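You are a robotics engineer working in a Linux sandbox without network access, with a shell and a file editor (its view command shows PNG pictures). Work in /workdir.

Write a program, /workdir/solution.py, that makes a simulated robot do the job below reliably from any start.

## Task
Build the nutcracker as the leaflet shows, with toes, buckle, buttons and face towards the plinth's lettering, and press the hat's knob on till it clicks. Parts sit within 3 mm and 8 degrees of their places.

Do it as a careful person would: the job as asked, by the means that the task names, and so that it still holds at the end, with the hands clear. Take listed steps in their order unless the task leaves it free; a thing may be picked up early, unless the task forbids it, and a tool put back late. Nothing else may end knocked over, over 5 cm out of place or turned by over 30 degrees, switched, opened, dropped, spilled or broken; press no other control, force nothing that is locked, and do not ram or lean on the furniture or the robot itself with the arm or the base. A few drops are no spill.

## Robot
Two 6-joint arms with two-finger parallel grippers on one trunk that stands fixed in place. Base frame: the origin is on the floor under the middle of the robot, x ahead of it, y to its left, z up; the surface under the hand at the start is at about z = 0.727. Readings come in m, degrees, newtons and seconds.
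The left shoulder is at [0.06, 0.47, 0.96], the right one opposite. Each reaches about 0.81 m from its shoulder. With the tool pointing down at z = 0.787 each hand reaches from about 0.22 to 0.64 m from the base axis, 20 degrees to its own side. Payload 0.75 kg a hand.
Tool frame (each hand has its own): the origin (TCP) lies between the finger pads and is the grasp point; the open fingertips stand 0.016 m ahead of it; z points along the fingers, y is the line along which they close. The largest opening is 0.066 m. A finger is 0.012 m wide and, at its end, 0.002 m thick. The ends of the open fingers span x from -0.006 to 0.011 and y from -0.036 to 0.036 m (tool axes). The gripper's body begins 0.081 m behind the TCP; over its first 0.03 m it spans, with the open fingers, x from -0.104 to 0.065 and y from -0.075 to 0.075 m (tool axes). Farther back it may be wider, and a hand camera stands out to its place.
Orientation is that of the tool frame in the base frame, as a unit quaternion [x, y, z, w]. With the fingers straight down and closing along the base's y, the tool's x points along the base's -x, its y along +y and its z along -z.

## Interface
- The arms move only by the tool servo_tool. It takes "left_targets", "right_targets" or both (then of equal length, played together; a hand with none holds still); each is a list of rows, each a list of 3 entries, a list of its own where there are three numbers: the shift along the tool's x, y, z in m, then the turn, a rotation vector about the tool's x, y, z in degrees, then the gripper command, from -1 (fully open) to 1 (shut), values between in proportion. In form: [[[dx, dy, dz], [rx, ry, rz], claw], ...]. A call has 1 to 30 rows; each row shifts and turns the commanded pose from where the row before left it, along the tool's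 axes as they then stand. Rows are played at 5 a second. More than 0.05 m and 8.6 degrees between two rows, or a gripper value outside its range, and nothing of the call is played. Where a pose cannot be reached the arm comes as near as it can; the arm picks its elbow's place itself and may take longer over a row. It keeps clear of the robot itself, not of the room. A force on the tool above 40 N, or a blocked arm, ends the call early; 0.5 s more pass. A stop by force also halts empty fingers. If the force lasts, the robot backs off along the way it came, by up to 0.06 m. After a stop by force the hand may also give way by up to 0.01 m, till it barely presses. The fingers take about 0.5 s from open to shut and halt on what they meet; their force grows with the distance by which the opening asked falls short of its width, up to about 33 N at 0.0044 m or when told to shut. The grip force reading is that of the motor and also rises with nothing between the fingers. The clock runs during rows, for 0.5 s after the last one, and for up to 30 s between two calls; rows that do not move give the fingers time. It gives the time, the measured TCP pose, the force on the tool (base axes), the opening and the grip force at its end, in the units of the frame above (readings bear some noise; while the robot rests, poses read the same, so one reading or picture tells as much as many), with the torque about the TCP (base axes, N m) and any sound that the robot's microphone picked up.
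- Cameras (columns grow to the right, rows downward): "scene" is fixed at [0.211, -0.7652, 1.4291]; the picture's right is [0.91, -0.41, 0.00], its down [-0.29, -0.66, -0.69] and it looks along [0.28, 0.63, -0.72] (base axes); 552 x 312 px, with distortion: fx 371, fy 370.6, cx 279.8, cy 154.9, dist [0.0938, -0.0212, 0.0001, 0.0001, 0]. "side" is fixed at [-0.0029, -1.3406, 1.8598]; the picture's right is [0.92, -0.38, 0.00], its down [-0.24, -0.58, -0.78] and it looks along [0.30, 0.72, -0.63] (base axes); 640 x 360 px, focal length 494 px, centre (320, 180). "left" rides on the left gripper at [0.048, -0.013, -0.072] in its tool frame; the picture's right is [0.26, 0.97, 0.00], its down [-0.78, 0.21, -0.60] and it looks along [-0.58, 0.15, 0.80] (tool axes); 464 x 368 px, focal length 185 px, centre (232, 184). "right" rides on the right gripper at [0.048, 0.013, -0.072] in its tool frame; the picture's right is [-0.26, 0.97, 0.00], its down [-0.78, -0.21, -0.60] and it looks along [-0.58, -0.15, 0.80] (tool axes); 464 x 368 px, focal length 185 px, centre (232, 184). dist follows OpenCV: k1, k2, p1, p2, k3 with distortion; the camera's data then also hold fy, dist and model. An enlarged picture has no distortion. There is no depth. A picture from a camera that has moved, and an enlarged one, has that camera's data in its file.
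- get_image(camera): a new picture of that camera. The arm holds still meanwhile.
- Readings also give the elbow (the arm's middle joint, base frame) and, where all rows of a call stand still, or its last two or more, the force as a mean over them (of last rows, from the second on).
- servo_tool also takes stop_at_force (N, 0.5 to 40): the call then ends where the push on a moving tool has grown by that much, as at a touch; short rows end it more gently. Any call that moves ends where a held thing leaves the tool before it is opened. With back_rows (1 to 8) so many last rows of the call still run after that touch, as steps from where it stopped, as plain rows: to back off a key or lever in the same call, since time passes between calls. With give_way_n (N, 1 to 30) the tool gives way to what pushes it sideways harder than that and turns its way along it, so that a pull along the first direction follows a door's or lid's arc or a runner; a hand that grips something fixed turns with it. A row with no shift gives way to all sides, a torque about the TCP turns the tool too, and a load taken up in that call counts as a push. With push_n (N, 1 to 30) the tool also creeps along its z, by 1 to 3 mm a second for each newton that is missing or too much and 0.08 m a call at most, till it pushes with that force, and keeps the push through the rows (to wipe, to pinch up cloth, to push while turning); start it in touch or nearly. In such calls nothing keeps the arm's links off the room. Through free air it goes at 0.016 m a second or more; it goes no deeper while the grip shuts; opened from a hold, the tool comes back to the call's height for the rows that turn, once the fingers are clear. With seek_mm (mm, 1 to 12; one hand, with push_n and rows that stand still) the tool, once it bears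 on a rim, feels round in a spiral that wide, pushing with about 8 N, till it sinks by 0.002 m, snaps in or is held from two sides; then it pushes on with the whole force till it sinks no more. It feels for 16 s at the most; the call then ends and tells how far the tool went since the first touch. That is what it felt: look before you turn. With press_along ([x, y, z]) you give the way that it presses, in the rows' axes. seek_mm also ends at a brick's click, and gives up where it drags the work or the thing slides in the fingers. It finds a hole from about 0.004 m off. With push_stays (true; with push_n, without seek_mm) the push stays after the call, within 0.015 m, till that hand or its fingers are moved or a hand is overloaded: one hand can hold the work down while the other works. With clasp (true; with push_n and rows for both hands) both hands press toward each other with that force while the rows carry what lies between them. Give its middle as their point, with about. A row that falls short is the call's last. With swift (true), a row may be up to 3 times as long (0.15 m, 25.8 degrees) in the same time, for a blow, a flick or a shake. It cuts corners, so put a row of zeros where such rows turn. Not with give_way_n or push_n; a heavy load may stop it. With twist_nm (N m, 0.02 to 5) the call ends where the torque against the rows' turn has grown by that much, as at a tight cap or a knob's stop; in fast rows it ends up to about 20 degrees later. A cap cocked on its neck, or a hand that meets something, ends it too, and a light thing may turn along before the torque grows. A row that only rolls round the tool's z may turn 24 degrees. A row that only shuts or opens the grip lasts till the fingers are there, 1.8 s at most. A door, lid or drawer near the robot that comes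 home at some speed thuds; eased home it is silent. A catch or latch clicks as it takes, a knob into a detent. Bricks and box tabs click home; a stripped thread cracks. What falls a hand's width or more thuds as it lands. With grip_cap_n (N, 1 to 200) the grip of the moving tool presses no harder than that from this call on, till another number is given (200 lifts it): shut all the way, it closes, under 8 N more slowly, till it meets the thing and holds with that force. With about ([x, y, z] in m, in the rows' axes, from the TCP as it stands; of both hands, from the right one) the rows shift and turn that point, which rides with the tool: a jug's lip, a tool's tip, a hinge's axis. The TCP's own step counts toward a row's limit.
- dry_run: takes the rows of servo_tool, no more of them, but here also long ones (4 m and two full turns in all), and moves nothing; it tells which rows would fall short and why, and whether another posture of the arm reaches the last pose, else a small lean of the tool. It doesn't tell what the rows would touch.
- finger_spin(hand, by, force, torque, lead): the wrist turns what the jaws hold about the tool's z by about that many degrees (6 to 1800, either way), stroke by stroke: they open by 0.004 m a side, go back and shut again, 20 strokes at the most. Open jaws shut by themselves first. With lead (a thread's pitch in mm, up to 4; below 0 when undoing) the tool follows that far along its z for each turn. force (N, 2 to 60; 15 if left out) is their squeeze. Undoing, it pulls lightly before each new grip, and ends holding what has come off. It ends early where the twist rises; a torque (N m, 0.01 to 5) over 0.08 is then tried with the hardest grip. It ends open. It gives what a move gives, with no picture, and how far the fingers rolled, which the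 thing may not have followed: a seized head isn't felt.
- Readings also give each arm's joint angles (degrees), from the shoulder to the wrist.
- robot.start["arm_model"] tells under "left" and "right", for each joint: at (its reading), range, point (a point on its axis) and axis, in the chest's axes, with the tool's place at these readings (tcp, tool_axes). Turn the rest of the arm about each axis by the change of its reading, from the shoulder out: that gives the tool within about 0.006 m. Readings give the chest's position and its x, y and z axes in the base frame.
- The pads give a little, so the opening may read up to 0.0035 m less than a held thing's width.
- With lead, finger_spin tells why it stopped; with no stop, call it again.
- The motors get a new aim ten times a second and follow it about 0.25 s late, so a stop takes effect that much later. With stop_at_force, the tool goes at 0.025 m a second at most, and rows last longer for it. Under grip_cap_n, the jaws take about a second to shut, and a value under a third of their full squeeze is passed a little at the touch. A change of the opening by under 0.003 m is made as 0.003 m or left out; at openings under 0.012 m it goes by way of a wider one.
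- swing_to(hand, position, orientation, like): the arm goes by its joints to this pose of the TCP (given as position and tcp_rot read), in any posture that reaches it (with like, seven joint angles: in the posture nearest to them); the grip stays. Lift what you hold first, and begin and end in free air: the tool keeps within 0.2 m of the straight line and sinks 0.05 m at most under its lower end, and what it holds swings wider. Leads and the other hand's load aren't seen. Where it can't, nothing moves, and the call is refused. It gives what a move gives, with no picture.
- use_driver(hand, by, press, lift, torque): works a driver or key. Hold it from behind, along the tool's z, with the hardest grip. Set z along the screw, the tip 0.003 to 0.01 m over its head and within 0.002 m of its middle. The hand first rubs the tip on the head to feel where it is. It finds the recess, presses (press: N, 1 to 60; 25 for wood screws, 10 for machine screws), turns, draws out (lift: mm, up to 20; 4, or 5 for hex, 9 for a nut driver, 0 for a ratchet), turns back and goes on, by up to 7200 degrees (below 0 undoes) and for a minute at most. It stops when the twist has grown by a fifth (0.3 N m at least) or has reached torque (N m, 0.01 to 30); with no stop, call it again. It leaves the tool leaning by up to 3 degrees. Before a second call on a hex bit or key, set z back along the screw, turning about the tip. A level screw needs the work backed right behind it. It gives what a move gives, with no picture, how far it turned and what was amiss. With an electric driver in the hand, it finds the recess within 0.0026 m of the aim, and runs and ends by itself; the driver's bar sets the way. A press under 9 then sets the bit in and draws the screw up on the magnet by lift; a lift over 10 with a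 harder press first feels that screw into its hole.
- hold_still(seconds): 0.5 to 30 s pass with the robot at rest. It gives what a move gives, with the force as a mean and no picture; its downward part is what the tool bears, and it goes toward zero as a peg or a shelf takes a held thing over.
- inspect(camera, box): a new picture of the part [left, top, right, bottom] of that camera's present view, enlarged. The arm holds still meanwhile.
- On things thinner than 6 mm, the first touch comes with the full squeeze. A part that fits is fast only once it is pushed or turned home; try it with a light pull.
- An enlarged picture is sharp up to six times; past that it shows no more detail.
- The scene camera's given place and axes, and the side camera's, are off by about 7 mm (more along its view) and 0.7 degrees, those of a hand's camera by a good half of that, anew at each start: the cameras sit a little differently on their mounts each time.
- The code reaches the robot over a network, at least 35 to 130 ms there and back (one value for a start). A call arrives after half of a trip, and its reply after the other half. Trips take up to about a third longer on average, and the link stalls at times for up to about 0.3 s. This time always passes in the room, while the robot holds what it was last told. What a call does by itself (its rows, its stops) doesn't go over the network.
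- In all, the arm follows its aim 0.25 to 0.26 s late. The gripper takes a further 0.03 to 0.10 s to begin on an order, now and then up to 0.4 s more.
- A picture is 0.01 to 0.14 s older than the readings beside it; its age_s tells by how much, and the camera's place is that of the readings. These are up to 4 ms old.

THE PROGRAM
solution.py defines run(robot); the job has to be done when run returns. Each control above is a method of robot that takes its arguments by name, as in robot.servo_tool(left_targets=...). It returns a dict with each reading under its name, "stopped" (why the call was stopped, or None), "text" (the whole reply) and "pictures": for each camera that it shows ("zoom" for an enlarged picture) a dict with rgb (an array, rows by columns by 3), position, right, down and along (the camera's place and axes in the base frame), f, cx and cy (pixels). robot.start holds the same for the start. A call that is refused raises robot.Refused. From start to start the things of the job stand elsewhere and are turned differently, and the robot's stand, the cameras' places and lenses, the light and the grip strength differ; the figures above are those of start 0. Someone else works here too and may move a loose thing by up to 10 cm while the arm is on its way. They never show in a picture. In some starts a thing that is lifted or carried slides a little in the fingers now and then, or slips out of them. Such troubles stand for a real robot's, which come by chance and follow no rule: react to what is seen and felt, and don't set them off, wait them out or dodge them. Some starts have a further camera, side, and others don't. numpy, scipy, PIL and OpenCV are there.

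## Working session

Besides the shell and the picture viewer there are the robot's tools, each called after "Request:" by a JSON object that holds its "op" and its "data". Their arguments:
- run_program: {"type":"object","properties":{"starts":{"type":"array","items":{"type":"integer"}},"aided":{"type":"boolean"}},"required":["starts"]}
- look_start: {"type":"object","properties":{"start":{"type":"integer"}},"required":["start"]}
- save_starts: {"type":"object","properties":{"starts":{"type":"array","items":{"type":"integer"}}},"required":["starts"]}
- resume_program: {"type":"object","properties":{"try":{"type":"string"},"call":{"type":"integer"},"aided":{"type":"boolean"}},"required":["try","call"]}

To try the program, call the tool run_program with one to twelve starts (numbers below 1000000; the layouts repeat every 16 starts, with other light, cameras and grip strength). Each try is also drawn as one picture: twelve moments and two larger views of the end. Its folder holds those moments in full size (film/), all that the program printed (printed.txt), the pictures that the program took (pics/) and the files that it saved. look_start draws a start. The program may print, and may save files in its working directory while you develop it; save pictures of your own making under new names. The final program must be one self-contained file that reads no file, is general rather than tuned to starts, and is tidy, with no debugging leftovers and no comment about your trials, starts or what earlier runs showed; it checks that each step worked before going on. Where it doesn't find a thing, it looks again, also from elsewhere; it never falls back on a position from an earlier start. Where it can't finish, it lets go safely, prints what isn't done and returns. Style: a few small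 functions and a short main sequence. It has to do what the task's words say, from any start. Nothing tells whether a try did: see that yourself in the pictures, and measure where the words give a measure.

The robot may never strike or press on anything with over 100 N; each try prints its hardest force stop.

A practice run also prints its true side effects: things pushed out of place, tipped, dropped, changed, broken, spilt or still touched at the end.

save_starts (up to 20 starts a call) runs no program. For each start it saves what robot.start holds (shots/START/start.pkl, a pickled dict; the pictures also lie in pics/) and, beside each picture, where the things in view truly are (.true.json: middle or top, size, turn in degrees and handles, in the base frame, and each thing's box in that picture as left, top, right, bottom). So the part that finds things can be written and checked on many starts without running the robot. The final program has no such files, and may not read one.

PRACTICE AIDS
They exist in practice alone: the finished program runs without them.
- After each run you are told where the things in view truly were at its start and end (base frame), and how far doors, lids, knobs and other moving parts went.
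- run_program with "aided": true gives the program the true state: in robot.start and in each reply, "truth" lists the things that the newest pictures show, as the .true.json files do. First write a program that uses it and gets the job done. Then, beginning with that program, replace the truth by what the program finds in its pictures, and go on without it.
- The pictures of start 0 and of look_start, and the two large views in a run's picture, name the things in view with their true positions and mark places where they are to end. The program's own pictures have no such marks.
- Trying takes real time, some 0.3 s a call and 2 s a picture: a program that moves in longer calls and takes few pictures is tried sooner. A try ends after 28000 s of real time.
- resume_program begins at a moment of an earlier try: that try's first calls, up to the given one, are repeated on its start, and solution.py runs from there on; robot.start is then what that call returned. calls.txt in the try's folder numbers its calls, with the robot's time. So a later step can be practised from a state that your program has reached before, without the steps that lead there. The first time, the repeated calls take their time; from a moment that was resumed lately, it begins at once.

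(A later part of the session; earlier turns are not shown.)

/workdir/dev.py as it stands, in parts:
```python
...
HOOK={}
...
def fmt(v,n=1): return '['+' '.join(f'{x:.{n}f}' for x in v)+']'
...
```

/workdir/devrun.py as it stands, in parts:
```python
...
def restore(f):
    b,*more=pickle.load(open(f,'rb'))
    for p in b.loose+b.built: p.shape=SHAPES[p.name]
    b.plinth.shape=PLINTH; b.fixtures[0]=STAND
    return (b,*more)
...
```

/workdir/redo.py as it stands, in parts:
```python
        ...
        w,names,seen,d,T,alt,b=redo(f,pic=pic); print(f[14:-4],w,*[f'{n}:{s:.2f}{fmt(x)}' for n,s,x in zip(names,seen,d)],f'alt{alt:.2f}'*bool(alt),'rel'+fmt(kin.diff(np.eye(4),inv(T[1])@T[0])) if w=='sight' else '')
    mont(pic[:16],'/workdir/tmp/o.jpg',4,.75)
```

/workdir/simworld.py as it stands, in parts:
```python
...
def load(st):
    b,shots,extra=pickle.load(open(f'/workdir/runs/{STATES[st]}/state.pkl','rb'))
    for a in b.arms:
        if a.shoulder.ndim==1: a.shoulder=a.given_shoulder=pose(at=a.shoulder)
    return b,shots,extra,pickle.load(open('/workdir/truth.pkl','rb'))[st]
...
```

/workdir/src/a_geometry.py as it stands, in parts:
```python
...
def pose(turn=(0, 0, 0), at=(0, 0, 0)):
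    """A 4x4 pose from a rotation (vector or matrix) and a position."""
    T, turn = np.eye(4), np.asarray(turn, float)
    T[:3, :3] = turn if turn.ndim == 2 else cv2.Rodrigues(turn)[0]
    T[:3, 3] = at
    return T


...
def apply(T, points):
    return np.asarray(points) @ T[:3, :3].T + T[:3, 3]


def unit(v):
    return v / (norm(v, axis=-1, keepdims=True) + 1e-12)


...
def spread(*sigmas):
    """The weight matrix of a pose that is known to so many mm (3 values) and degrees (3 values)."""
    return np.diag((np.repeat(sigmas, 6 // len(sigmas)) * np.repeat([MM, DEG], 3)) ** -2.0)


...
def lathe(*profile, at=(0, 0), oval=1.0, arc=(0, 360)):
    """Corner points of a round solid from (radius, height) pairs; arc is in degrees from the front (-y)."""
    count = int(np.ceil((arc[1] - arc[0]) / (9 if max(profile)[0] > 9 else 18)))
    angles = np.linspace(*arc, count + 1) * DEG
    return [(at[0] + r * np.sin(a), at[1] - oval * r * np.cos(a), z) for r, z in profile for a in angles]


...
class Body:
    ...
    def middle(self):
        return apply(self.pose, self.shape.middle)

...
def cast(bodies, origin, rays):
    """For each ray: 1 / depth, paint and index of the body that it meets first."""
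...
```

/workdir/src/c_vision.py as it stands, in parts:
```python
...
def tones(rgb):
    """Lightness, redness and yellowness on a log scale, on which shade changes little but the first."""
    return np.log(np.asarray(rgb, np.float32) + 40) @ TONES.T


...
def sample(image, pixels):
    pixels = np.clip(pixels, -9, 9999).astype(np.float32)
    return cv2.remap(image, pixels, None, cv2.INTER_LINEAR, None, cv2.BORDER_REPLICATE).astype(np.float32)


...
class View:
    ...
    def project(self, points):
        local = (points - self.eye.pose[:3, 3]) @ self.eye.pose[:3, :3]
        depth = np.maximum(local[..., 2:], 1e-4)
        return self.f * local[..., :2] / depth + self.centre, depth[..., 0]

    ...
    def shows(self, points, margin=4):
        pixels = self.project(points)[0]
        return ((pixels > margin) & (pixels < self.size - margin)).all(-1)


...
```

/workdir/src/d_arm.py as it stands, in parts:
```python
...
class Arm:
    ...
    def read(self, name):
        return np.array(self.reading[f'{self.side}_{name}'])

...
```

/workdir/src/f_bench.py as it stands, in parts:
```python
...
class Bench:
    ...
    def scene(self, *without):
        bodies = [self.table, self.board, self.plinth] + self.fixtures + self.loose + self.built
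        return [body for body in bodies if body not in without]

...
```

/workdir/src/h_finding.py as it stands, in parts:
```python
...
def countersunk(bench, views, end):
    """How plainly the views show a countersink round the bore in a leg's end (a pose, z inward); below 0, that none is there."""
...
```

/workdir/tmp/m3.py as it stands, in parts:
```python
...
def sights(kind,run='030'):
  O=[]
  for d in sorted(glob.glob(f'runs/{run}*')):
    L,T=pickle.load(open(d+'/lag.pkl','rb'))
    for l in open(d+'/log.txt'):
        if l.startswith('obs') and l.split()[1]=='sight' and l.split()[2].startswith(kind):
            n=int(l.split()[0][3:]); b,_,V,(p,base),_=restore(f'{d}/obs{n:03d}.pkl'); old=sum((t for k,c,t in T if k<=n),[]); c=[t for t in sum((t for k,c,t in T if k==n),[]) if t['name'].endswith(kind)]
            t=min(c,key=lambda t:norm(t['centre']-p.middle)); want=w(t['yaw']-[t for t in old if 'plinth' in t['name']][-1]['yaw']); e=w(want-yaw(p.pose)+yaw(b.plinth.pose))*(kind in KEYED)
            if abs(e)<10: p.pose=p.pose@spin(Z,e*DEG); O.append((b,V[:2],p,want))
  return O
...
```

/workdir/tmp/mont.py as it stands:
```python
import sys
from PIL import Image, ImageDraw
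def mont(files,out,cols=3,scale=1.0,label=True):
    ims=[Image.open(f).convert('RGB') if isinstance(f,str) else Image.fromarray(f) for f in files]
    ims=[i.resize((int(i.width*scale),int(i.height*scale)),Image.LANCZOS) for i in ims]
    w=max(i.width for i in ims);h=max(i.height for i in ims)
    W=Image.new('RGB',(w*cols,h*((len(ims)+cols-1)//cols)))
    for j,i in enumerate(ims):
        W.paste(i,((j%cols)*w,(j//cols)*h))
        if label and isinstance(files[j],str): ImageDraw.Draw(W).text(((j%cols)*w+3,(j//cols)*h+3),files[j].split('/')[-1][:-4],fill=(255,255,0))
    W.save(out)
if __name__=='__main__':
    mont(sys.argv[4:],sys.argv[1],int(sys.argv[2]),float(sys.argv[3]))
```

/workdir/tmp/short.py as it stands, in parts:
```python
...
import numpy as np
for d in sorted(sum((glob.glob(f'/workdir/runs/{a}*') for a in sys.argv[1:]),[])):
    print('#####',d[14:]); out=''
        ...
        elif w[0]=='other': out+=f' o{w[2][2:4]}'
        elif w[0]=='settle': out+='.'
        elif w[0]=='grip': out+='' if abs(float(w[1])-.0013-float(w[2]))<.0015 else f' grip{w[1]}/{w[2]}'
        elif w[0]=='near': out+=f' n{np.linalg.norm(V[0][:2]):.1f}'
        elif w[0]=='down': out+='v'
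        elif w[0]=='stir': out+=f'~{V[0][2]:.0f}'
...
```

Request:
{"op": "run_program", "data": {"starts": [133,136,141,142,143,131,137,134], "aided": true}}

```text
start 133: the program ran to its end; ended at 2378 s after 1355 calls; force stops 0; side effects: none; picture: runs/031_start133/film.png
truly, at the start (base frame, m): green plinth middle [0.471, -0.029, 0.801], turned -122.0 degrees; black boot middle [0.589, 0.09, 0.76], turned -115.0 degrees; white leg middle [0.513, 0.115, 0.759], turned -36.0 degrees; black boot middle [0.408, 0.124, 0.76], turned -178.0 degrees; white leg middle [0.481, 0.321, 0.738], turned -126.0 degrees; belted coat skirt middle [0.692, 0.092, 0.756], turned 11.0 degrees; red chest middle [0.437, -0.191, 0.772], turned -122.0 degrees; red arm middle [0.26, -0.345, 0.766], turned -152.0 degrees; red arm middle [0.391, -0.39, 0.766], turned 71.0 degrees; painted head middle [0.573, -0.252, 0.746], turned 62.0 degrees; tall black hat middle [0.284, -0.103, 0.764], turned -167.0 degrees; blue drum middle [0.662, 0.28, 0.743], turned -36.0 degrees; gold hat knob middle [0.361, -0.025, 0.747], turned 43.0 degrees; grey project board middle [0.471, -0.029, 0.733], turned -122.0 degrees; nutcracker leaflet middle [0.733, -0.276, 0.86], turned -109.0 degrees
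truly, at the end (base frame, m): green plinth middle [0.473, -0.03, 0.801], turned -122.0 degrees; black boot middle [0.468, -0.043, 0.79], turned -120.0 degrees; white leg middle [0.489, -0.023, 0.831], turned -118.0 degrees; black boot middle [0.483, -0.019, 0.79], turned -122.0 degrees; white leg middle [0.474, -0.047, 0.831], turned 24.0 degrees; belted coat skirt middle [0.481, -0.035, 0.868], turned -122.0 degrees; red chest middle [0.482, -0.035, 0.908], turned -122.0 degrees; red arm middle [0.461, -0.068, 0.907], turned 16.0 degrees; red arm middle [0.502, -0.003, 0.907], turned 28.0 degrees; painted head middle [0.479, -0.034, 0.956], turned -122.0 degrees; tall black hat middle [0.481, -0.036, 0.996], turned 111.0 degrees; blue drum middle [0.423, -0.064, 0.779], turned -20.0 degrees; gold hat knob middle [0.481, -0.036, 1.024], turned -162.0 degrees

start 136: the program ran to its end; ended at 1834 s after 1148 calls; force stops 0; side effects: none; picture: runs/031_start136/film.png
truly, at the start (base frame, m): green plinth middle [0.335, 0.188, 0.811], turned 27.0 degrees; black boot middle [0.289, 0.383, 0.769], turned -115.0 degrees; white leg middle [0.319, 0.299, 0.768], turned -31.0 degrees; black boot middle [0.431, 0.356, 0.769], turned -142.0 degrees; white leg middle [0.212, 0.404, 0.759], turned 85.0 degrees; belted coat skirt middle [0.393, 0.419, 0.766], turned 21.0 degrees; red chest middle [0.532, 0.025, 0.782], turned 29.0 degrees; red arm middle [0.604, -0.128, 0.775], turned -21.0 degrees; red arm middle [0.524, -0.138, 0.775], turned -33.0 degrees; painted head middle [0.323, -0.036, 0.774], turned 139.0 degrees; tall black hat middle [0.517, 0.26, 0.773], turned -93.0 degrees; blue drum middle [0.324, 0.476, 0.766], turned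 36.0 degrees; gold hat knob middle [0.552, 0.108, 0.756], turned 174.0 degrees; grey project board middle [0.379, 0.202, 0.742], turned -77.0 degrees; red napkin middle [0.589, 0.655, 0.75], its own corners [[0.612, 0.696, 0.737], [0.691, 0.642, 0.741], [0.606, 0.514, 0.737], [0.475, 0.749, 0.738]], 38% lying open; nutcracker leaflet middle [0.713, 0.131, 0.869], turned -76.0 degrees
truly, at the end (base frame, m): green plinth middle [0.335, 0.189, 0.811], turned 27.0 degrees; black boot middle [0.347, 0.197, 0.799], turned 28.0 degrees; white leg middle [0.319, 0.191, 0.84], turned 27.0 degrees; black boot middle [0.322, 0.185, 0.799], turned 27.0 degrees; white leg middle [0.344, 0.204, 0.84], turned -110.0 degrees; belted coat skirt middle [0.331, 0.198, 0.877], turned 27.0 degrees; red chest middle [0.331, 0.198, 0.917], turned 28.0 degrees; red arm middle [0.366, 0.216, 0.916], turned 25.0 degrees; red arm middle [0.297, 0.18, 0.916], turned 25.0 degrees; painted head middle [0.333, 0.195, 0.965], turned 27.0 degrees; tall black hat middle [0.332, 0.198, 1.005], turned -115.0 degrees; blue drum middle [0.396, 0.191, 0.788], turned 33.0 degrees; gold hat knob middle [0.332, 0.198, 1.034], turned 73.0 degrees

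start 141: the program ran to its end; ended at 2058 s after 1289 calls; force stops 0; side effects: none; picture: runs/031_start141/film.png
truly, at the start (base frame, m): green plinth middle [0.446, 0.041, 0.797], turned -168.0 degrees; black boot middle [0.583, 0.083, 0.755], turned 136.0 degrees; white leg middle [0.483, 0.151, 0.754], turned -83.0 degrees; black boot middle [0.462, 0.232, 0.755], turned -63.0 degrees; white leg middle [0.299, 0.172, 0.733], turned -87.0 degrees; belted coat skirt middle [0.642, -0.004, 0.752], turned 5.0 degrees; red chest middle [0.625, -0.204, 0.768], turned -94.0 degrees; red arm middle [0.637, -0.371, 0.761], turned 139.0 degrees; red arm middle [0.485, -0.287, 0.765], turned -83.0 degrees; painted head middle [0.501, -0.095, 0.76], turned 92.0 degrees; tall black hat middle [0.414, -0.226, 0.759], turned -172.0 degrees; blue drum middle [0.569, 0.327, 0.752], turned -132.0 degrees; gold hat knob middle [0.547, -0.192, 0.742], turned -148.0 degrees; grey project board middle [0.502, 0.003, 0.728], turned -83.0 degrees
truly, at the end (base frame, m): green plinth middle [0.448, 0.038, 0.797], turned -169.0 degrees; black boot middle [0.463, 0.038, 0.785], turned -169.0 degrees; white leg middle [0.464, 0.031, 0.826], turned -2.0 degrees; black boot middle [0.436, 0.033, 0.785], turned -173.0 degrees; white leg middle [0.437, 0.026, 0.826], turned 138.0 degrees; belted coat skirt middle [0.45, 0.028, 0.863], turned -169.0 degrees; red chest middle [0.451, 0.028, 0.903], turned -170.0 degrees; red arm middle [0.412, 0.022, 0.902], turned 151.0 degrees; red arm middle [0.489, 0.035, 0.902], turned 7.0 degrees; painted head middle [0.45, 0.032, 0.951], turned -171.0 degrees; tall black hat middle [0.45, 0.029, 0.991], turned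 -95.0 degrees; blue drum middle [0.39, 0.052, 0.774], turned -172.0 degrees; gold hat knob middle [0.45, 0.029, 1.02], turned -89.0 degrees

start 142: the program ran to its end; ended at 2169 s after 1264 calls; force stops 0; side effects: none; picture: runs/031_start142/film.png
truly, at the start (base frame, m): green plinth middle [0.444, 0.111, 0.805], turned 83.0 degrees; black boot middle [0.394, 0.321, 0.763], turned -150.0 degrees; white leg middle [0.391, 0.251, 0.762], turned 38.0 degrees; black boot middle [0.279, 0.094, 0.763], turned -60.0 degrees; white leg middle [0.21, 0.297, 0.741], turned -93.0 degrees; belted coat skirt middle [0.471, 0.314, 0.76], turned 17.0 degrees; red chest middle [0.491, -0.1, 0.776], turned -7.0 degrees; red arm middle [0.485, -0.279, 0.769], turned -35.0 degrees; red arm middle [0.584, -0.244, 0.769], turned -140.0 degrees; painted head middle [0.63, 0.069, 0.75], turned 104.0 degrees; tall black hat middle [0.329, -0.051, 0.767], turned 84.0 degrees; blue drum middle [0.364, 0.449, 0.746], turned 7.0 degrees; gold hat knob middle [0.38, -0.045, 0.75], turned -27.0 degrees; grey project board middle [0.413, 0.089, 0.736], turned -83.0 degrees
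truly, at the end (base frame, m): green plinth middle [0.446, 0.109, 0.805], turned 82.0 degrees; black boot middle [0.446, 0.123, 0.793], turned 82.0 degrees; white leg middle [0.434, 0.096, 0.834], turned 101.0 degrees; black boot middle [0.442, 0.095, 0.793], turned 83.0 degrees; white leg middle [0.438, 0.124, 0.834], turned 7.0 degrees; belted coat skirt middle [0.436, 0.11, 0.871], turned 82.0 degrees; red chest middle [0.436, 0.11, 0.911], turned 82.0 degrees; red arm middle [0.441, 0.148, 0.91], turned -26.0 degrees; red arm middle [0.431, 0.072, 0.91], turned -68.0 degrees; painted head middle [0.439, 0.109, 0.959], turned 83.0 degrees; tall black hat middle [0.436, 0.11, 1.0], turned 98.0 degrees; blue drum middle [0.478, 0.159, 0.782], turned -157.0 degrees; gold hat knob middle [0.436, 0.11, 1.028], turned -173.0 degrees

start 143: the program ran to its end; ended at 2626 s after 1500 calls; force stops 0; side effects: none; picture: runs/031_start143/film.png
truly, at the start (base frame, m): green plinth middle [0.448, 0.098, 0.806], turned 113.0 degrees; black boot middle [0.294, 0.168, 0.742], turned -74.0 degrees; white leg middle [0.464, 0.247, 0.763], turned -33.0 degrees; black boot middle [0.36, 0.268, 0.764], turned -16.0 degrees; white leg middle [0.295, 0.078, 0.742], turned 91.0 degrees; belted coat skirt middle [0.631, 0.07, 0.757], turned -95.0 degrees; red chest middle [0.547, -0.104, 0.777], turned -94.0 degrees; red arm middle [0.528, -0.294, 0.77], turned -152.0 degrees; red arm middle [0.401, -0.275, 0.77], turned 96.0 degrees; painted head middle [0.476, -0.117, 0.769], turned -148.0 degrees; tall black hat middle [0.338, -0.046, 0.768], turned -172.0 degrees; blue drum middle [0.592, 0.397, 0.761], turned 49.0 degrees; gold hat knob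 middle [0.494, -0.039, 0.751], turned -6.0 degrees; grey project board middle [0.472, 0.092, 0.737], turned -94.0 degrees
truly, at the end (base frame, m): green plinth middle [0.451, 0.094, 0.806], turned 113.0 degrees; black boot middle [0.454, 0.08, 0.794], turned 113.0 degrees; white leg middle [0.447, 0.078, 0.835], turned -112.0 degrees; black boot middle [0.443, 0.106, 0.794], turned 113.0 degrees; white leg middle [0.436, 0.104, 0.835], turned -125.0 degrees; belted coat skirt middle [0.442, 0.091, 0.873], turned 112.0 degrees; red chest middle [0.442, 0.09, 0.913], turned 111.0 degrees; red arm middle [0.428, 0.127, 0.911], turned -178.0 degrees; red arm middle [0.456, 0.054, 0.911], turned 57.0 degrees; painted head middle [0.445, 0.091, 0.96], turned 111.0 degrees; tall black hat middle [0.442, 0.09, 1.001], turned -150.0 degrees; blue drum middle [0.453, 0.155, 0.783], turned -85.0 degrees; gold hat knob middle [0.442, 0.09, 1.029], turned -172.0 degrees

start 131: the program ran to its end; ended at 1843 s after 1128 calls; force stops 0; side effects: none; picture: runs/031_start131/film.png
truly, at the start (base frame, m): green plinth middle [0.373, 0.07, 0.805], turned -162.0 degrees; black boot middle [0.561, 0.304, 0.741], turned 126.0 degrees; white leg middle [0.338, 0.19, 0.762], turned -145.0 degrees; black boot middle [0.326, 0.251, 0.763], turned 15.0 degrees; white leg middle [0.502, 0.361, 0.762], turned 86.0 degrees; belted coat skirt middle [0.446, 0.254, 0.76], turned 163.0 degrees; red chest middle [0.528, -0.047, 0.776], turned 110.0 degrees; red arm middle [0.279, -0.295, 0.769], turned -7.0 degrees; red arm middle [0.402, -0.313, 0.769], turned -171.0 degrees; painted head middle [0.43, -0.146, 0.768], turned -143.0 degrees; tall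 black hat middle [0.363, -0.072, 0.767], turned 146.0 degrees; blue drum middle [0.269, 0.322, 0.76], turned -108.0 degrees; gold hat knob middle [0.255, -0.031, 0.75], turned 87.0 degrees; grey project board middle [0.385, 0.052, 0.736], turned -86.0 degrees; nutcracker leaflet middle [0.692, -0.044, 0.863], turned -84.0 degrees
truly, at the end (base frame, m): green plinth middle [0.373, 0.069, 0.805], turned -163.0 degrees; black boot middle [0.361, 0.062, 0.793], turned -163.0 degrees; white leg middle [0.39, 0.063, 0.834], turned -1.0 degrees; black boot middle [0.387, 0.071, 0.793], turned -163.0 degrees; white leg middle [0.363, 0.055, 0.834], turned -137.0 degrees; belted coat skirt middle [0.377, 0.059, 0.871], turned -163.0 degrees; red chest middle [0.377, 0.06, 0.911], turned -163.0 degrees; red arm middle [0.414, 0.071, 0.91], turned -54.0 degrees; red arm middle [0.34, 0.048, 0.91], turned -63.0 degrees; painted head middle [0.376, 0.063, 0.959], turned -164.0 degrees; tall black hat middle [0.377, 0.06, 1.0], turned 112.0 degrees; blue drum middle [0.314, 0.076, 0.782], turned -80.0 degrees; gold hat knob middle [0.377, 0.06, 1.028], turned -144.0 degrees

start 137: the program ran to its end; ended at 1961 s after 1170 calls; force stops 0; side effects: none; picture: runs/031_start137/film.png
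truly, at the start (base frame, m): green plinth middle [0.422, 0.022, 0.803], turned -82.0 degrees; black boot middle [0.555, 0.034, 0.762], turned -135.0 degrees; white leg middle [0.401, 0.171, 0.761], turned -82.0 degrees; black boot middle [0.295, 0.148, 0.762], turned 4.0 degrees; white leg middle [0.311, 0.204, 0.761], turned 138.0 degrees; belted coat skirt middle [0.289, 0.028, 0.758], turned 4.0 degrees; red chest middle [0.559, -0.171, 0.774], turned 85.0 degrees; red arm middle [0.358, -0.363, 0.768], turned -61.0 degrees; red arm middle [0.442, -0.377, 0.768], turned -113.0 degrees; painted head middle [0.462, -0.149, 0.767], turned -41.0 degrees; tall black hat middle [0.373, -0.153, 0.765], turned 72.0 degrees; blue drum middle [0.469, 0.356, 0.759], turned 19.0 degrees; gold hat knob middle [0.363, -0.097, 0.749], turned 121.0 degrees; grey project board middle [0.422, 0.022, 0.735], turned -82.0 degrees
truly, at the end (base frame, m): green plinth middle [0.457, 0.059, 0.803], turned -81.0 degrees; black boot middle [0.458, 0.073, 0.792], turned -81.0 degrees; white leg middle [0.465, 0.075, 0.832], turned -9.0 degrees; black boot middle [0.462, 0.045, 0.792], turned -80.0 degrees; white leg middle [0.47, 0.047, 0.832], turned -52.0 degrees; belted coat skirt middle [0.467, 0.061, 0.87], turned -81.0 degrees; red chest middle [0.467, 0.061, 0.91], turned -81.0 degrees; red arm middle [0.461, 0.099, 0.908], turned -117.0 degrees; red arm middle [0.474, 0.023, 0.908], turned -22.0 degrees; painted head middle [0.464, 0.06, 0.957], turned -80.0 degrees; tall black hat middle [0.467, 0.061, 0.998], turned 31.0 degrees; blue drum middle [0.442, 0.001, 0.781], turned -43.0 degrees; gold hat knob middle [0.467, 0.061, 1.026], turned -169.0 degrees

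start 134: the program ran to its end; ended at 1749 s after 1104 calls; force stops 0; side effects: none; picture: runs/031_start134/film.png
truly, at the start (base frame, m): green plinth middle [0.433, -0.021, 0.813], turned -93.0 degrees; black boot middle [0.345, -0.159, 0.771], turned 76.0 degrees; white leg middle [0.441, 0.129, 0.77], turned -93.0 degrees; black boot middle [0.626, 0.167, 0.749], turned 80.0 degrees; white leg middle [0.332, 0.213, 0.77], turned -145.0 degrees; belted coat skirt middle [0.526, 0.161, 0.768], turned -103.0 degrees; red chest middle [0.533, -0.195, 0.784], turned -102.0 degrees; red arm middle [0.299, -0.353, 0.777], turned 119.0 degrees; red arm middle [0.344, -0.402, 0.777], turned 24.0 degrees; painted head middle [0.291, 0.021, 0.776], turned -18.0 degrees; tall black hat middle [0.309, -0.089, 0.775], turned 121.0 degrees; blue drum middle [0.566, 0.293, 0.768], turned 98.0 degrees; gold hat knob middle [0.48, -0.198, 0.758], turned -51.0 degrees; grey project board middle [0.433, -0.021, 0.744], turned -93.0 degrees; nutcracker leaflet middle [0.729, -0.186, 0.871], turned -99.0 degrees
truly, at the end (base frame, m): green plinth middle [0.435, -0.021, 0.813], turned -93.0 degrees; black boot middle [0.438, -0.008, 0.801], turned -93.0 degrees; white leg middle [0.446, -0.008, 0.842], turned -53.0 degrees; black boot middle [0.437, -0.036, 0.801], turned -92.0 degrees; white leg middle [0.445, -0.036, 0.842], turned 84.0 degrees; belted coat skirt middle [0.445, -0.022, 0.879], turned -93.0 degrees; red chest middle [0.445, -0.022, 0.919], turned -93.0 degrees; red arm middle [0.447, 0.017, 0.918], turned -134.0 degrees; red arm middle [0.443, -0.06, 0.918], turned 150.0 degrees; painted head middle [0.442, -0.021, 0.967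], turned -94.0 degrees; tall black hat middle [0.445, -0.021, 1.007], turned 51.0 degrees; blue drum middle [0.408, -0.076, 0.79], turned 54.0 degrees; gold hat knob middle [0.445, -0.021, 1.036], turned 178.0 degrees
```

```bash
cd /workdir; for d in runs/031*; do echo $d $(grep -h "VERDICT\|Trouble\|Stopped\|SOUND\|== end" $d/log.txt | tr '\n' ' '); done; grep -h "^ring" runs/031*/log.txt | tr '\n' ';'
```

```text
runs/031_start131 Trouble: the leg is not where it was seen. SOUND 'snap' VERDICT OK bo1/+0 bo1/+0 le1 le1 sk2/+0 ch2/+0 ar2 ar2 he2/-1 ha2 kn2 dr1 == end call 1125 pics 301 cpu 245 wall 2429 mem 379
runs/031_start133 Trouble: the head is not where it was seen. SOUND 'snap' VERDICT OK bo1/+0 bo1/+2 le1 le1 sk0/+0 ch1/+0 ar1 ar1 he0/+0 ha1 kn1 dr1 == end call 1352 pics 323 cpu 205 wall 2327 mem 382
runs/031_start134 SOUND 'snap' VERDICT OK bo1/+0 bo1/+1 le1 le1 sk1/+0 ch2/+0 ar2 ar2 he1/-1 ha2 kn1 dr2 == end call 1101 pics 266 cpu 136 wall 1927 mem 365
runs/031_start136 Trouble: no arm is to be seen. SOUND 'snap' VERDICT OK bo1/+0 bo1/+1 le1 le1 sk1/+0 ch2/+1 ar2 ar2 he2/+0 ha2 kn2 dr1 == end call 1145 pics 306 cpu 191 wall 2059 mem 386
runs/031_start137 SOUND 'snap' VERDICT OK bo1/+0 bo1/+1 le1 le1 sk1/+0 ch1/+0 ar2 ar2 he1/+1 ha1 kn1 dr1 == end call 1167 pics 311 cpu 179 wall 2081 mem 399
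runs/031_start141 SOUND 'thud' Trouble: the skirt is not in the fingers. SOUND 'snap' VERDICT OK bo1/+0 bo1/-4 le1 le1 sk1/+0 ch2/-1 ar2 ar2 he2/-2 ha2 kn1 dr1 == end call 1286 pics 324 cpu 142 wall 2152 mem 463
runs/031_start142 Trouble: the head or the chest is not where it should be. SOUND 'snap' VERDICT OK bo1/+1 bo1/+0 le1 le1 sk1/+0 ch2/+0 ar2 ar2 he2/+1 ha1 kn1 dr1 == end call 1261 pics 317 cpu 196 wall 2411 mem 463
runs/031_start143 SOUND 'snap' VERDICT OK bo1/+0 bo1/+0 le1 le1 sk1/-1 ch1/-2 ar2 ar2 he1/-2 ha1 kn1 dr1 == end call 1497 pics 345 cpu 210 wall 2577 mem 476
ring 0.56 21 0.049;ring 0.53 21 0.050;ring 0.60 21 0.087;ring 0.59 21 0.022;ring 0.82 21 0.033;ring 0.86 21 0.030;ring 0.32 21 0.027;ring 0.58 21 0.034;ring 0.39 21 0.037;ring 0.63 21 0.081;ring 0.32 21 0.066;ring 0.94 21 0.010;ring 0.44 21 0.084;ring 0.68 21 0.082;ring 0.64 21 0.079;ring 0.46 21 0.043;ring 0.48 21 0.089;ring 0.72 17 0.080;ring 0.49 21 0.037;ring 0.54 21 0.040;ring 0.92 21 0.037;ring 0.47 21 0.045;ring 0.59 21 0.056;ring 0.36 21 0.060;ring 0.40 21 0.022;ring 0.38 21 0.050;ring 0.81 21 0.051;ring 0.89 21 0.079;
```

```bash
cd /workdir && sed -i "s|        elif w\[0\]=='settle'|        elif w[0]=='ring': out+=f' <{w[1][2:]}:{w[3][3:]}>'\n        elif w[0]=='settle'|; s|elif w\[0\]=='down': out+='v'|elif w[0]=='down': out+='v'*(out[-1]!='v')|" tmp/short.py && ./py tmp/short.py 031 | grep "####\|<" | cut -c1-330; cat > tmp/r1.py <<'E'
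from devrun import *
T=[]
for d in sorted(sum((glob.glob(f'runs/{a}*') for a in sys.argv[1:]),[])):
    L=open(d+'/log.txt').read().splitlines()
    for a,l in zip(L,L[1:]):
        if a.startswith('obs') and l.startswith('ring'):
            n=int(a.split()[0][3:]); b,_,V,(p,),_=restore(f'{d}/obs{n:03d}.pkl')
            for e,end in enumerate((p.pose,p.pose@p.shape.end_for_end)):
                for v in V:
                    R=[]; HOOK['ring']=lambda f,s,x:R.extend([f,s.sum(),np.minimum(np.abs(x[s]),.1).mean() if s.any() else 0]); vote=countersunk(b,[v],end)
                    if R[0]>.3 and R[1]:
                        q,dp=v.project(end[:3,3]); s=180/(18*MM*v.f/dp); t=cv2.warpAffine(np.uint8(v.rgb),np.array([[s,0,90-s*q[0]],[0,s,90-s*q[1]]]),(180,180),flags=cv2.INTER_CUBIC)[...,::-1].copy()
                        for k in v.project(apply(end,np.array(lathe((3.7,0),(4.8,0)))*MM))[0]: cv2.circle(t,tuple(int(x) for x in ((k-q)*s+90)*16),10,(0,255,0),-1,cv2.LINE_AA,4)
                        cv2.putText(t,f'{d[-3:]}:{n}e{e} {R[0]:.1f} {vote:.2f}',(2,14),0,.45,(0,0,255),1); T.append(t)
T+=[T[0]*0]*(-len(T)%7); cv2.imwrite('/workdir/tmp/o.jpg',np.vstack([np.hstack(T[i:i+7]) for i in range(0,len(T),7)]))
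E
./py tmp/r1.py 031
```

```text
##### 031_start131
##### 031_start133
3 leg w793: E25=68/98(d40)(r180) E26=62/98 E27=58/98 <56:49> <53:50> <60:87> L50s(5.4)>rest r69 r67........ h51 E31=56 R20(0.8) r54 r47 S34=52,54 S35=55,55 n1.8 n1.4v~45v S36=53,54 SITS0.4/0.2
##### 031_start134
##### 031_start136
3 leg w743: E21=76/100 E22=77/100(d40)(r180) E23=77/99 <59:22> <82:33> <86:30> <32:27> L70s(2.4) r77 r60 S26=62,30 S27=62,31 n0.6 n0.4v S28=66,41 SITS0.3/0.1
##### 031_start137
##### 031_start141
3 leg w805: E27=63/99(d4) E28=65/99 E29=68/99 <58:34> <39:37> <63:81> <32:66> L90fs(6.9)>rest r72 r65.... h42 E33=72/100(d40)(r180) E34=70/100 E35=66/99 <94:10> <44:84> <68:82> L70s(2.3) r82 r68 S38=55,51 S39=54,52 n0.8 n0.7v S40=57,46 SITS0.4/0.1
##### 031_start142
3 leg w744: E21=62/98 E22=55/99 E23=60/99 <64:79> <46:43> <48:89> <72:80> L120fs(8.1)>rest r73 r56 h42 E27=68/100(d40)(r180) E28=69/99 E29=69/100 <49:37> <54:40> <92:37> L70fs(2.3) r65 r53.. S32=65,44 S33=65,44 n0.8 n0.4v S34=72,47 SITS0.4/0.2
##### 031_start143
3 leg w788: E25=66/98(d40)(r178) E26=57/97 E27=61/97 <47:45> <59:56> <36:60> <40:22> L90fs(6.7)>rest r63 r57 h41 E31=66/99(d40)(r180) E32=66/99 E33=64/99 <38:50> <81:51> <89:79> L70fs(2.3) r66 r54. S36=60,39 S37=60,41 n0.9 n0.7v S38=62,46 SITS0.4/0.1
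```

View /workdir/tmp/o.jpg

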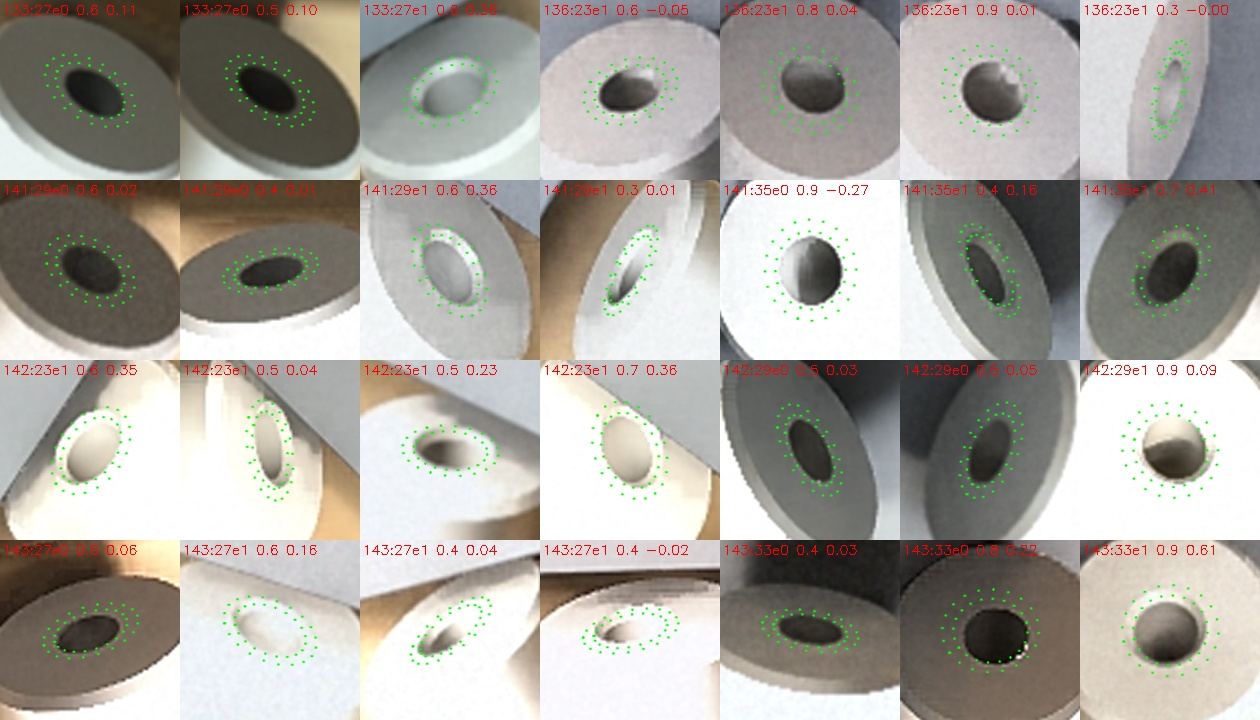

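```bash
cd /workdir && cat > tmp/r2.py <<'E'
from devrun import *
D=[]
for d in sorted(glob.glob('runs/03[01]*')):
    _,TR=pickle.load(open(d+'/lag.pkl','rb'))
    for l in open(d+'/log.txt'):
        if l.startswith('obs') and l.split()[2].startswith('leg'):
            n=int(l.split()[0][3:]); b,what,V,(p,*_),_=restore(f'{d}/obs{n:03d}.pkl'); c=[t for k,_,T in TR if k==n for t in T if t['name'].endswith('leg')]
            if not c: continue
            t=min(c,key=lambda t:norm(t['centre']-p.middle))
            if norm(t['centre']-p.middle)>.012: continue
            if abs(t['tilt']-90)>30: right=(t['tilt']<90)==(p.pose[2,2]>0)
            elif '031' in d and what!='examine': right=True
            else: continue
            T0=p.pose
            for v in V[:2]:
                p.pose=T0; fit([v],[p],b.scene(),{p:(T0,spread(.5,.5))},.5*MM)
                for e,end in enumerate((p.pose,p.pose@p.shape.end_for_end)):
                    f=unit(end[:3,3]-v.eye.pose[:3,3])@end[:3,2]; q,dp=v.project(end[:3,3])
                    if f>.3 and v.shows(end[:3,3],20) and p.middle[2]<b.plinth.pose[2,3]+.08 or f>.3 and V[0].eye.arm.held and v.shows(end[:3,3],20):
                        R=np.arange(2.5,5.5,.05); P=apply(end,R[:,None,None]*MM*TURNS[:,:3,0]); px,dd=v.project(P)
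                        D.append(dict(id=f'{d[-3:]}:{n}',foot=(e==0)==right,f=f,res=v.f/dp*MM,raw=tones(sample(v.rgb,px))[...,0],sm=tones(sample(v.smooth,px))[...,0],px=px,seen=v.cast(b.scene(),px[40])[0]*(dd[40]-MM)<1))
pickle.dump(D,open('tmp/rings.pkl','wb')); print(len(D),sum(x['foot'] for x in D))
T=[]
for x in sorted(D,key=lambda x:(not x['foot'],x['res']))[:160:2]:
    im=np.uint8(np.clip(128+600*(x['raw']-x['raw'][42:].mean(0)),0,255))*x['seen']; im=cv2.cvtColor(cv2.resize(np.uint8(im),(108,120)),cv2.COLOR_GRAY2BGR); im[[30,58],:6]=(0,255,0); cv2.putText(im,f"{'F' if x['foot'] else 't'} {x['f']:.1f} {x['res']:.1f}",(2,114),0,.45,(0,0,255)); T.append(np.pad(im,((1,1),(1,1),(0,0))))
T+=[T[0]*0]*(-len(T)%12); cv2.imwrite('/workdir/tmp/o.jpg',np.vstack([np.hstack(T[i:i+12]) for i in range(0,len(T),12)]))
E
./py tmp/r2.py
```

```text
175 13
```

View /workdir/tmp/o.jpg

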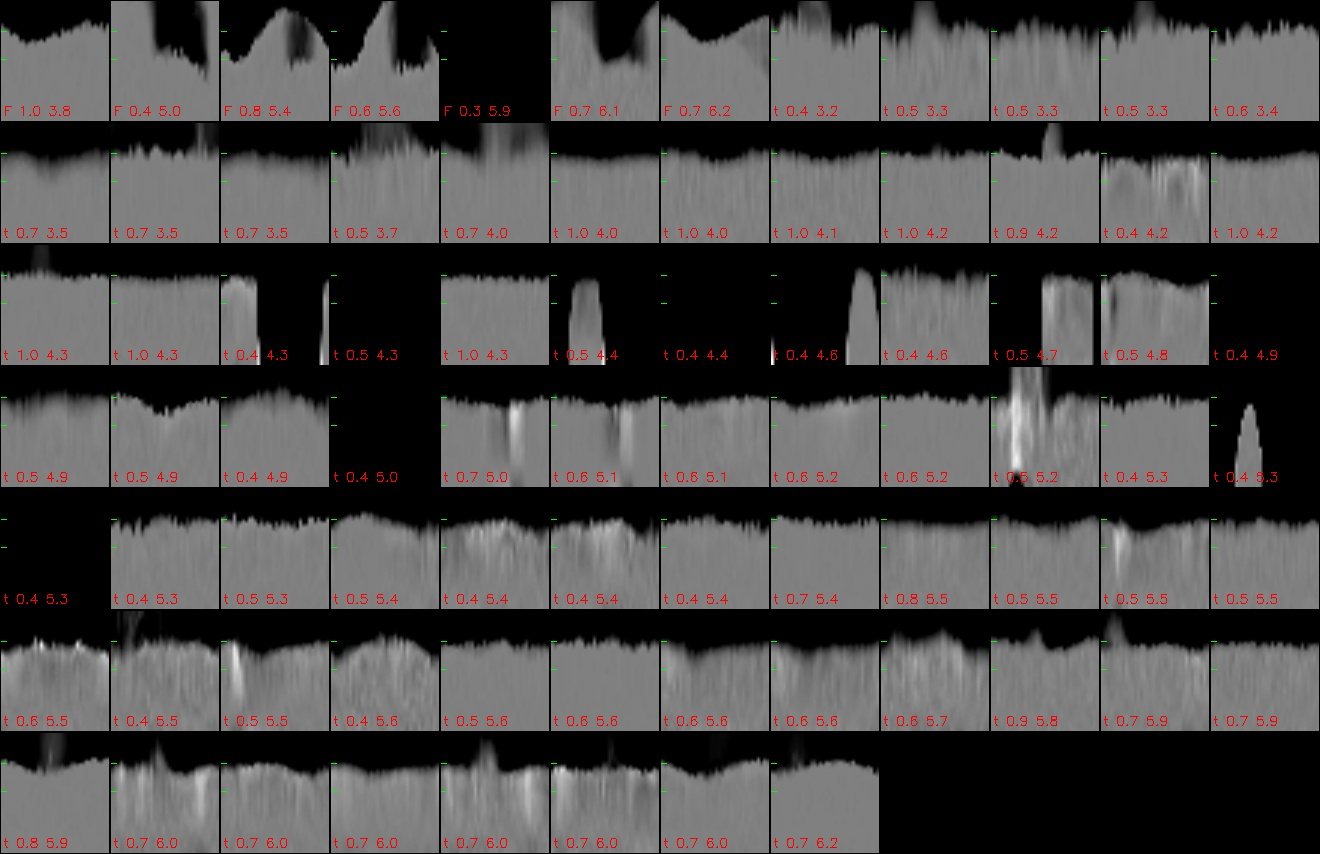

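```bash
cd /workdir && ./py - <<'E'
from tmp.ed import ed
ed('tmp/r2.py',"            else: continue\n","""            elif '031' in d and len(V)==4: HOOK['ring']=lambda *a:0; right=countersunk(b,V,p.pose)>countersunk(b,V,p.pose@p.shape.end_for_end)
            else: continue
""","in V[:2]:","in V[:4 if what=='examine' else 2]:","dict(id=","dict(lying=abs(t['tilt']-90)<30,id=")
E
./py tmp/r2.py; cat > tmp/r3.py <<'E'
from dev import *
D=[x for x in pickle.load(open('tmp/rings.pkl','rb')) if x['seen'].sum()>25 and x['f']>.4]
for key in ('raw','sm'):
  for ri,ro in ((3.7,4.8),(3.8,4.5),(3.9,4.5),(4.0,4.5)):
    for k in (1,5):
        S=np.array([np.minimum(np.abs(ndimage.uniform_filter1d((x[key][round((ri-2.5)*20)]-x[key][round((ro-2.5)*20)])*x['seen'],k,mode='wrap')),.1).mean() for x in D])*1000; F=np.array([x['foot'] for x in D]); Ly=np.array([x['lying'] for x in D])
        print(key,ri,ro,k,'top',fmt(np.percentile(S[~F],[50,90,97,100]),0),'lying',fmt(np.sort(S[~F&Ly])[-5:],0),'foot',fmt(np.sort(S[F&~Ly])[:4],0),'lying',fmt(np.sort(S[F&Ly])[:6],0))
E
./py tmp/r3.py
```

```text
204 28
raw 3.7 4.8 1 top [9 28 33 42] lying [28 29 31 33 42] foot [1 8 11 37] lying [35 46 54 60 86 87]
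raw 3.7 4.8 5 top [7 23 27 40] lying [23 23 24 26 36] foot [1 8 11 43] lying [37 45 57 62 86 87]
raw 3.8 4.5 1 top [7 21 26 30] lying [24 24 26 30 30] foot [2 7 10 37] lying [20 28 36 41 82 82]
raw 3.8 4.5 5 top [5 15 21 26] lying [16 18 19 24 25] foot [1 6 10 42] lying [24 26 32 38 81 82]
raw 3.9 4.5 1 top [6 17 21 26] lying [17 20 21 25 26] foot [2 7 9 29] lying [14 25 33 34 71 72]
raw 3.9 4.5 5 top [4 13 17 24] lying [13 14 16 19 22] foot [1 6 8 33] lying [15 21 28 30 72 73]
raw 4.0 4.5 1 top [5 15 19 25] lying [18 18 20 20 21] foot [2 4 7 20] lying [8 23 27 28 60 62]
raw 4.0 4.5 5 top [3 10 14 23] lying [11 11 14 16 17] foot [1 4 6 22] lying [8 17 23 23 62 64]
sm 3.7 4.8 1 top [16 35 38 61] lying [35 35 37 37 39] foot [10 12 22 42] lying [43 49 62 68 85 87]
sm 3.7 4.8 5 top [14 33 35 62] lying [33 34 34 35 38] foot [10 11 22 46] lying [46 47 64 68 82 86]
sm 3.8 4.5 1 top [10 23 27 42] lying [24 25 26 28 29] foot [3 7 10 38] lying [32 34 50 56 77 80]
sm 3.8 4.5 5 top [8 20 24 42] lying [22 22 23 23 24] foot [3 7 10 42] lying [31 35 48 54 75 80]
sm 3.9 4.5 1 top [7 17 19 29] lying [17 18 19 20 20] foot [2 6 7 33] lying [24 28 41 51 72 78]
sm 3.9 4.5 5 top [5 14 16 29] lying [15 15 15 15 16] foot [1 6 6 37] lying [24 25 38 47 71 78]
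sm 4.0 4.5 1 top [5 13 15 22] lying [13 13 13 15 16] foot [1 4 6 27] lying [14 23 33 44 65 67]
sm 4.0 4.5 5 top [4 10 11 21] lying [10 10 10 11 13] foot [1 4 5 29] lying [14 21 28 41 64 68]
```

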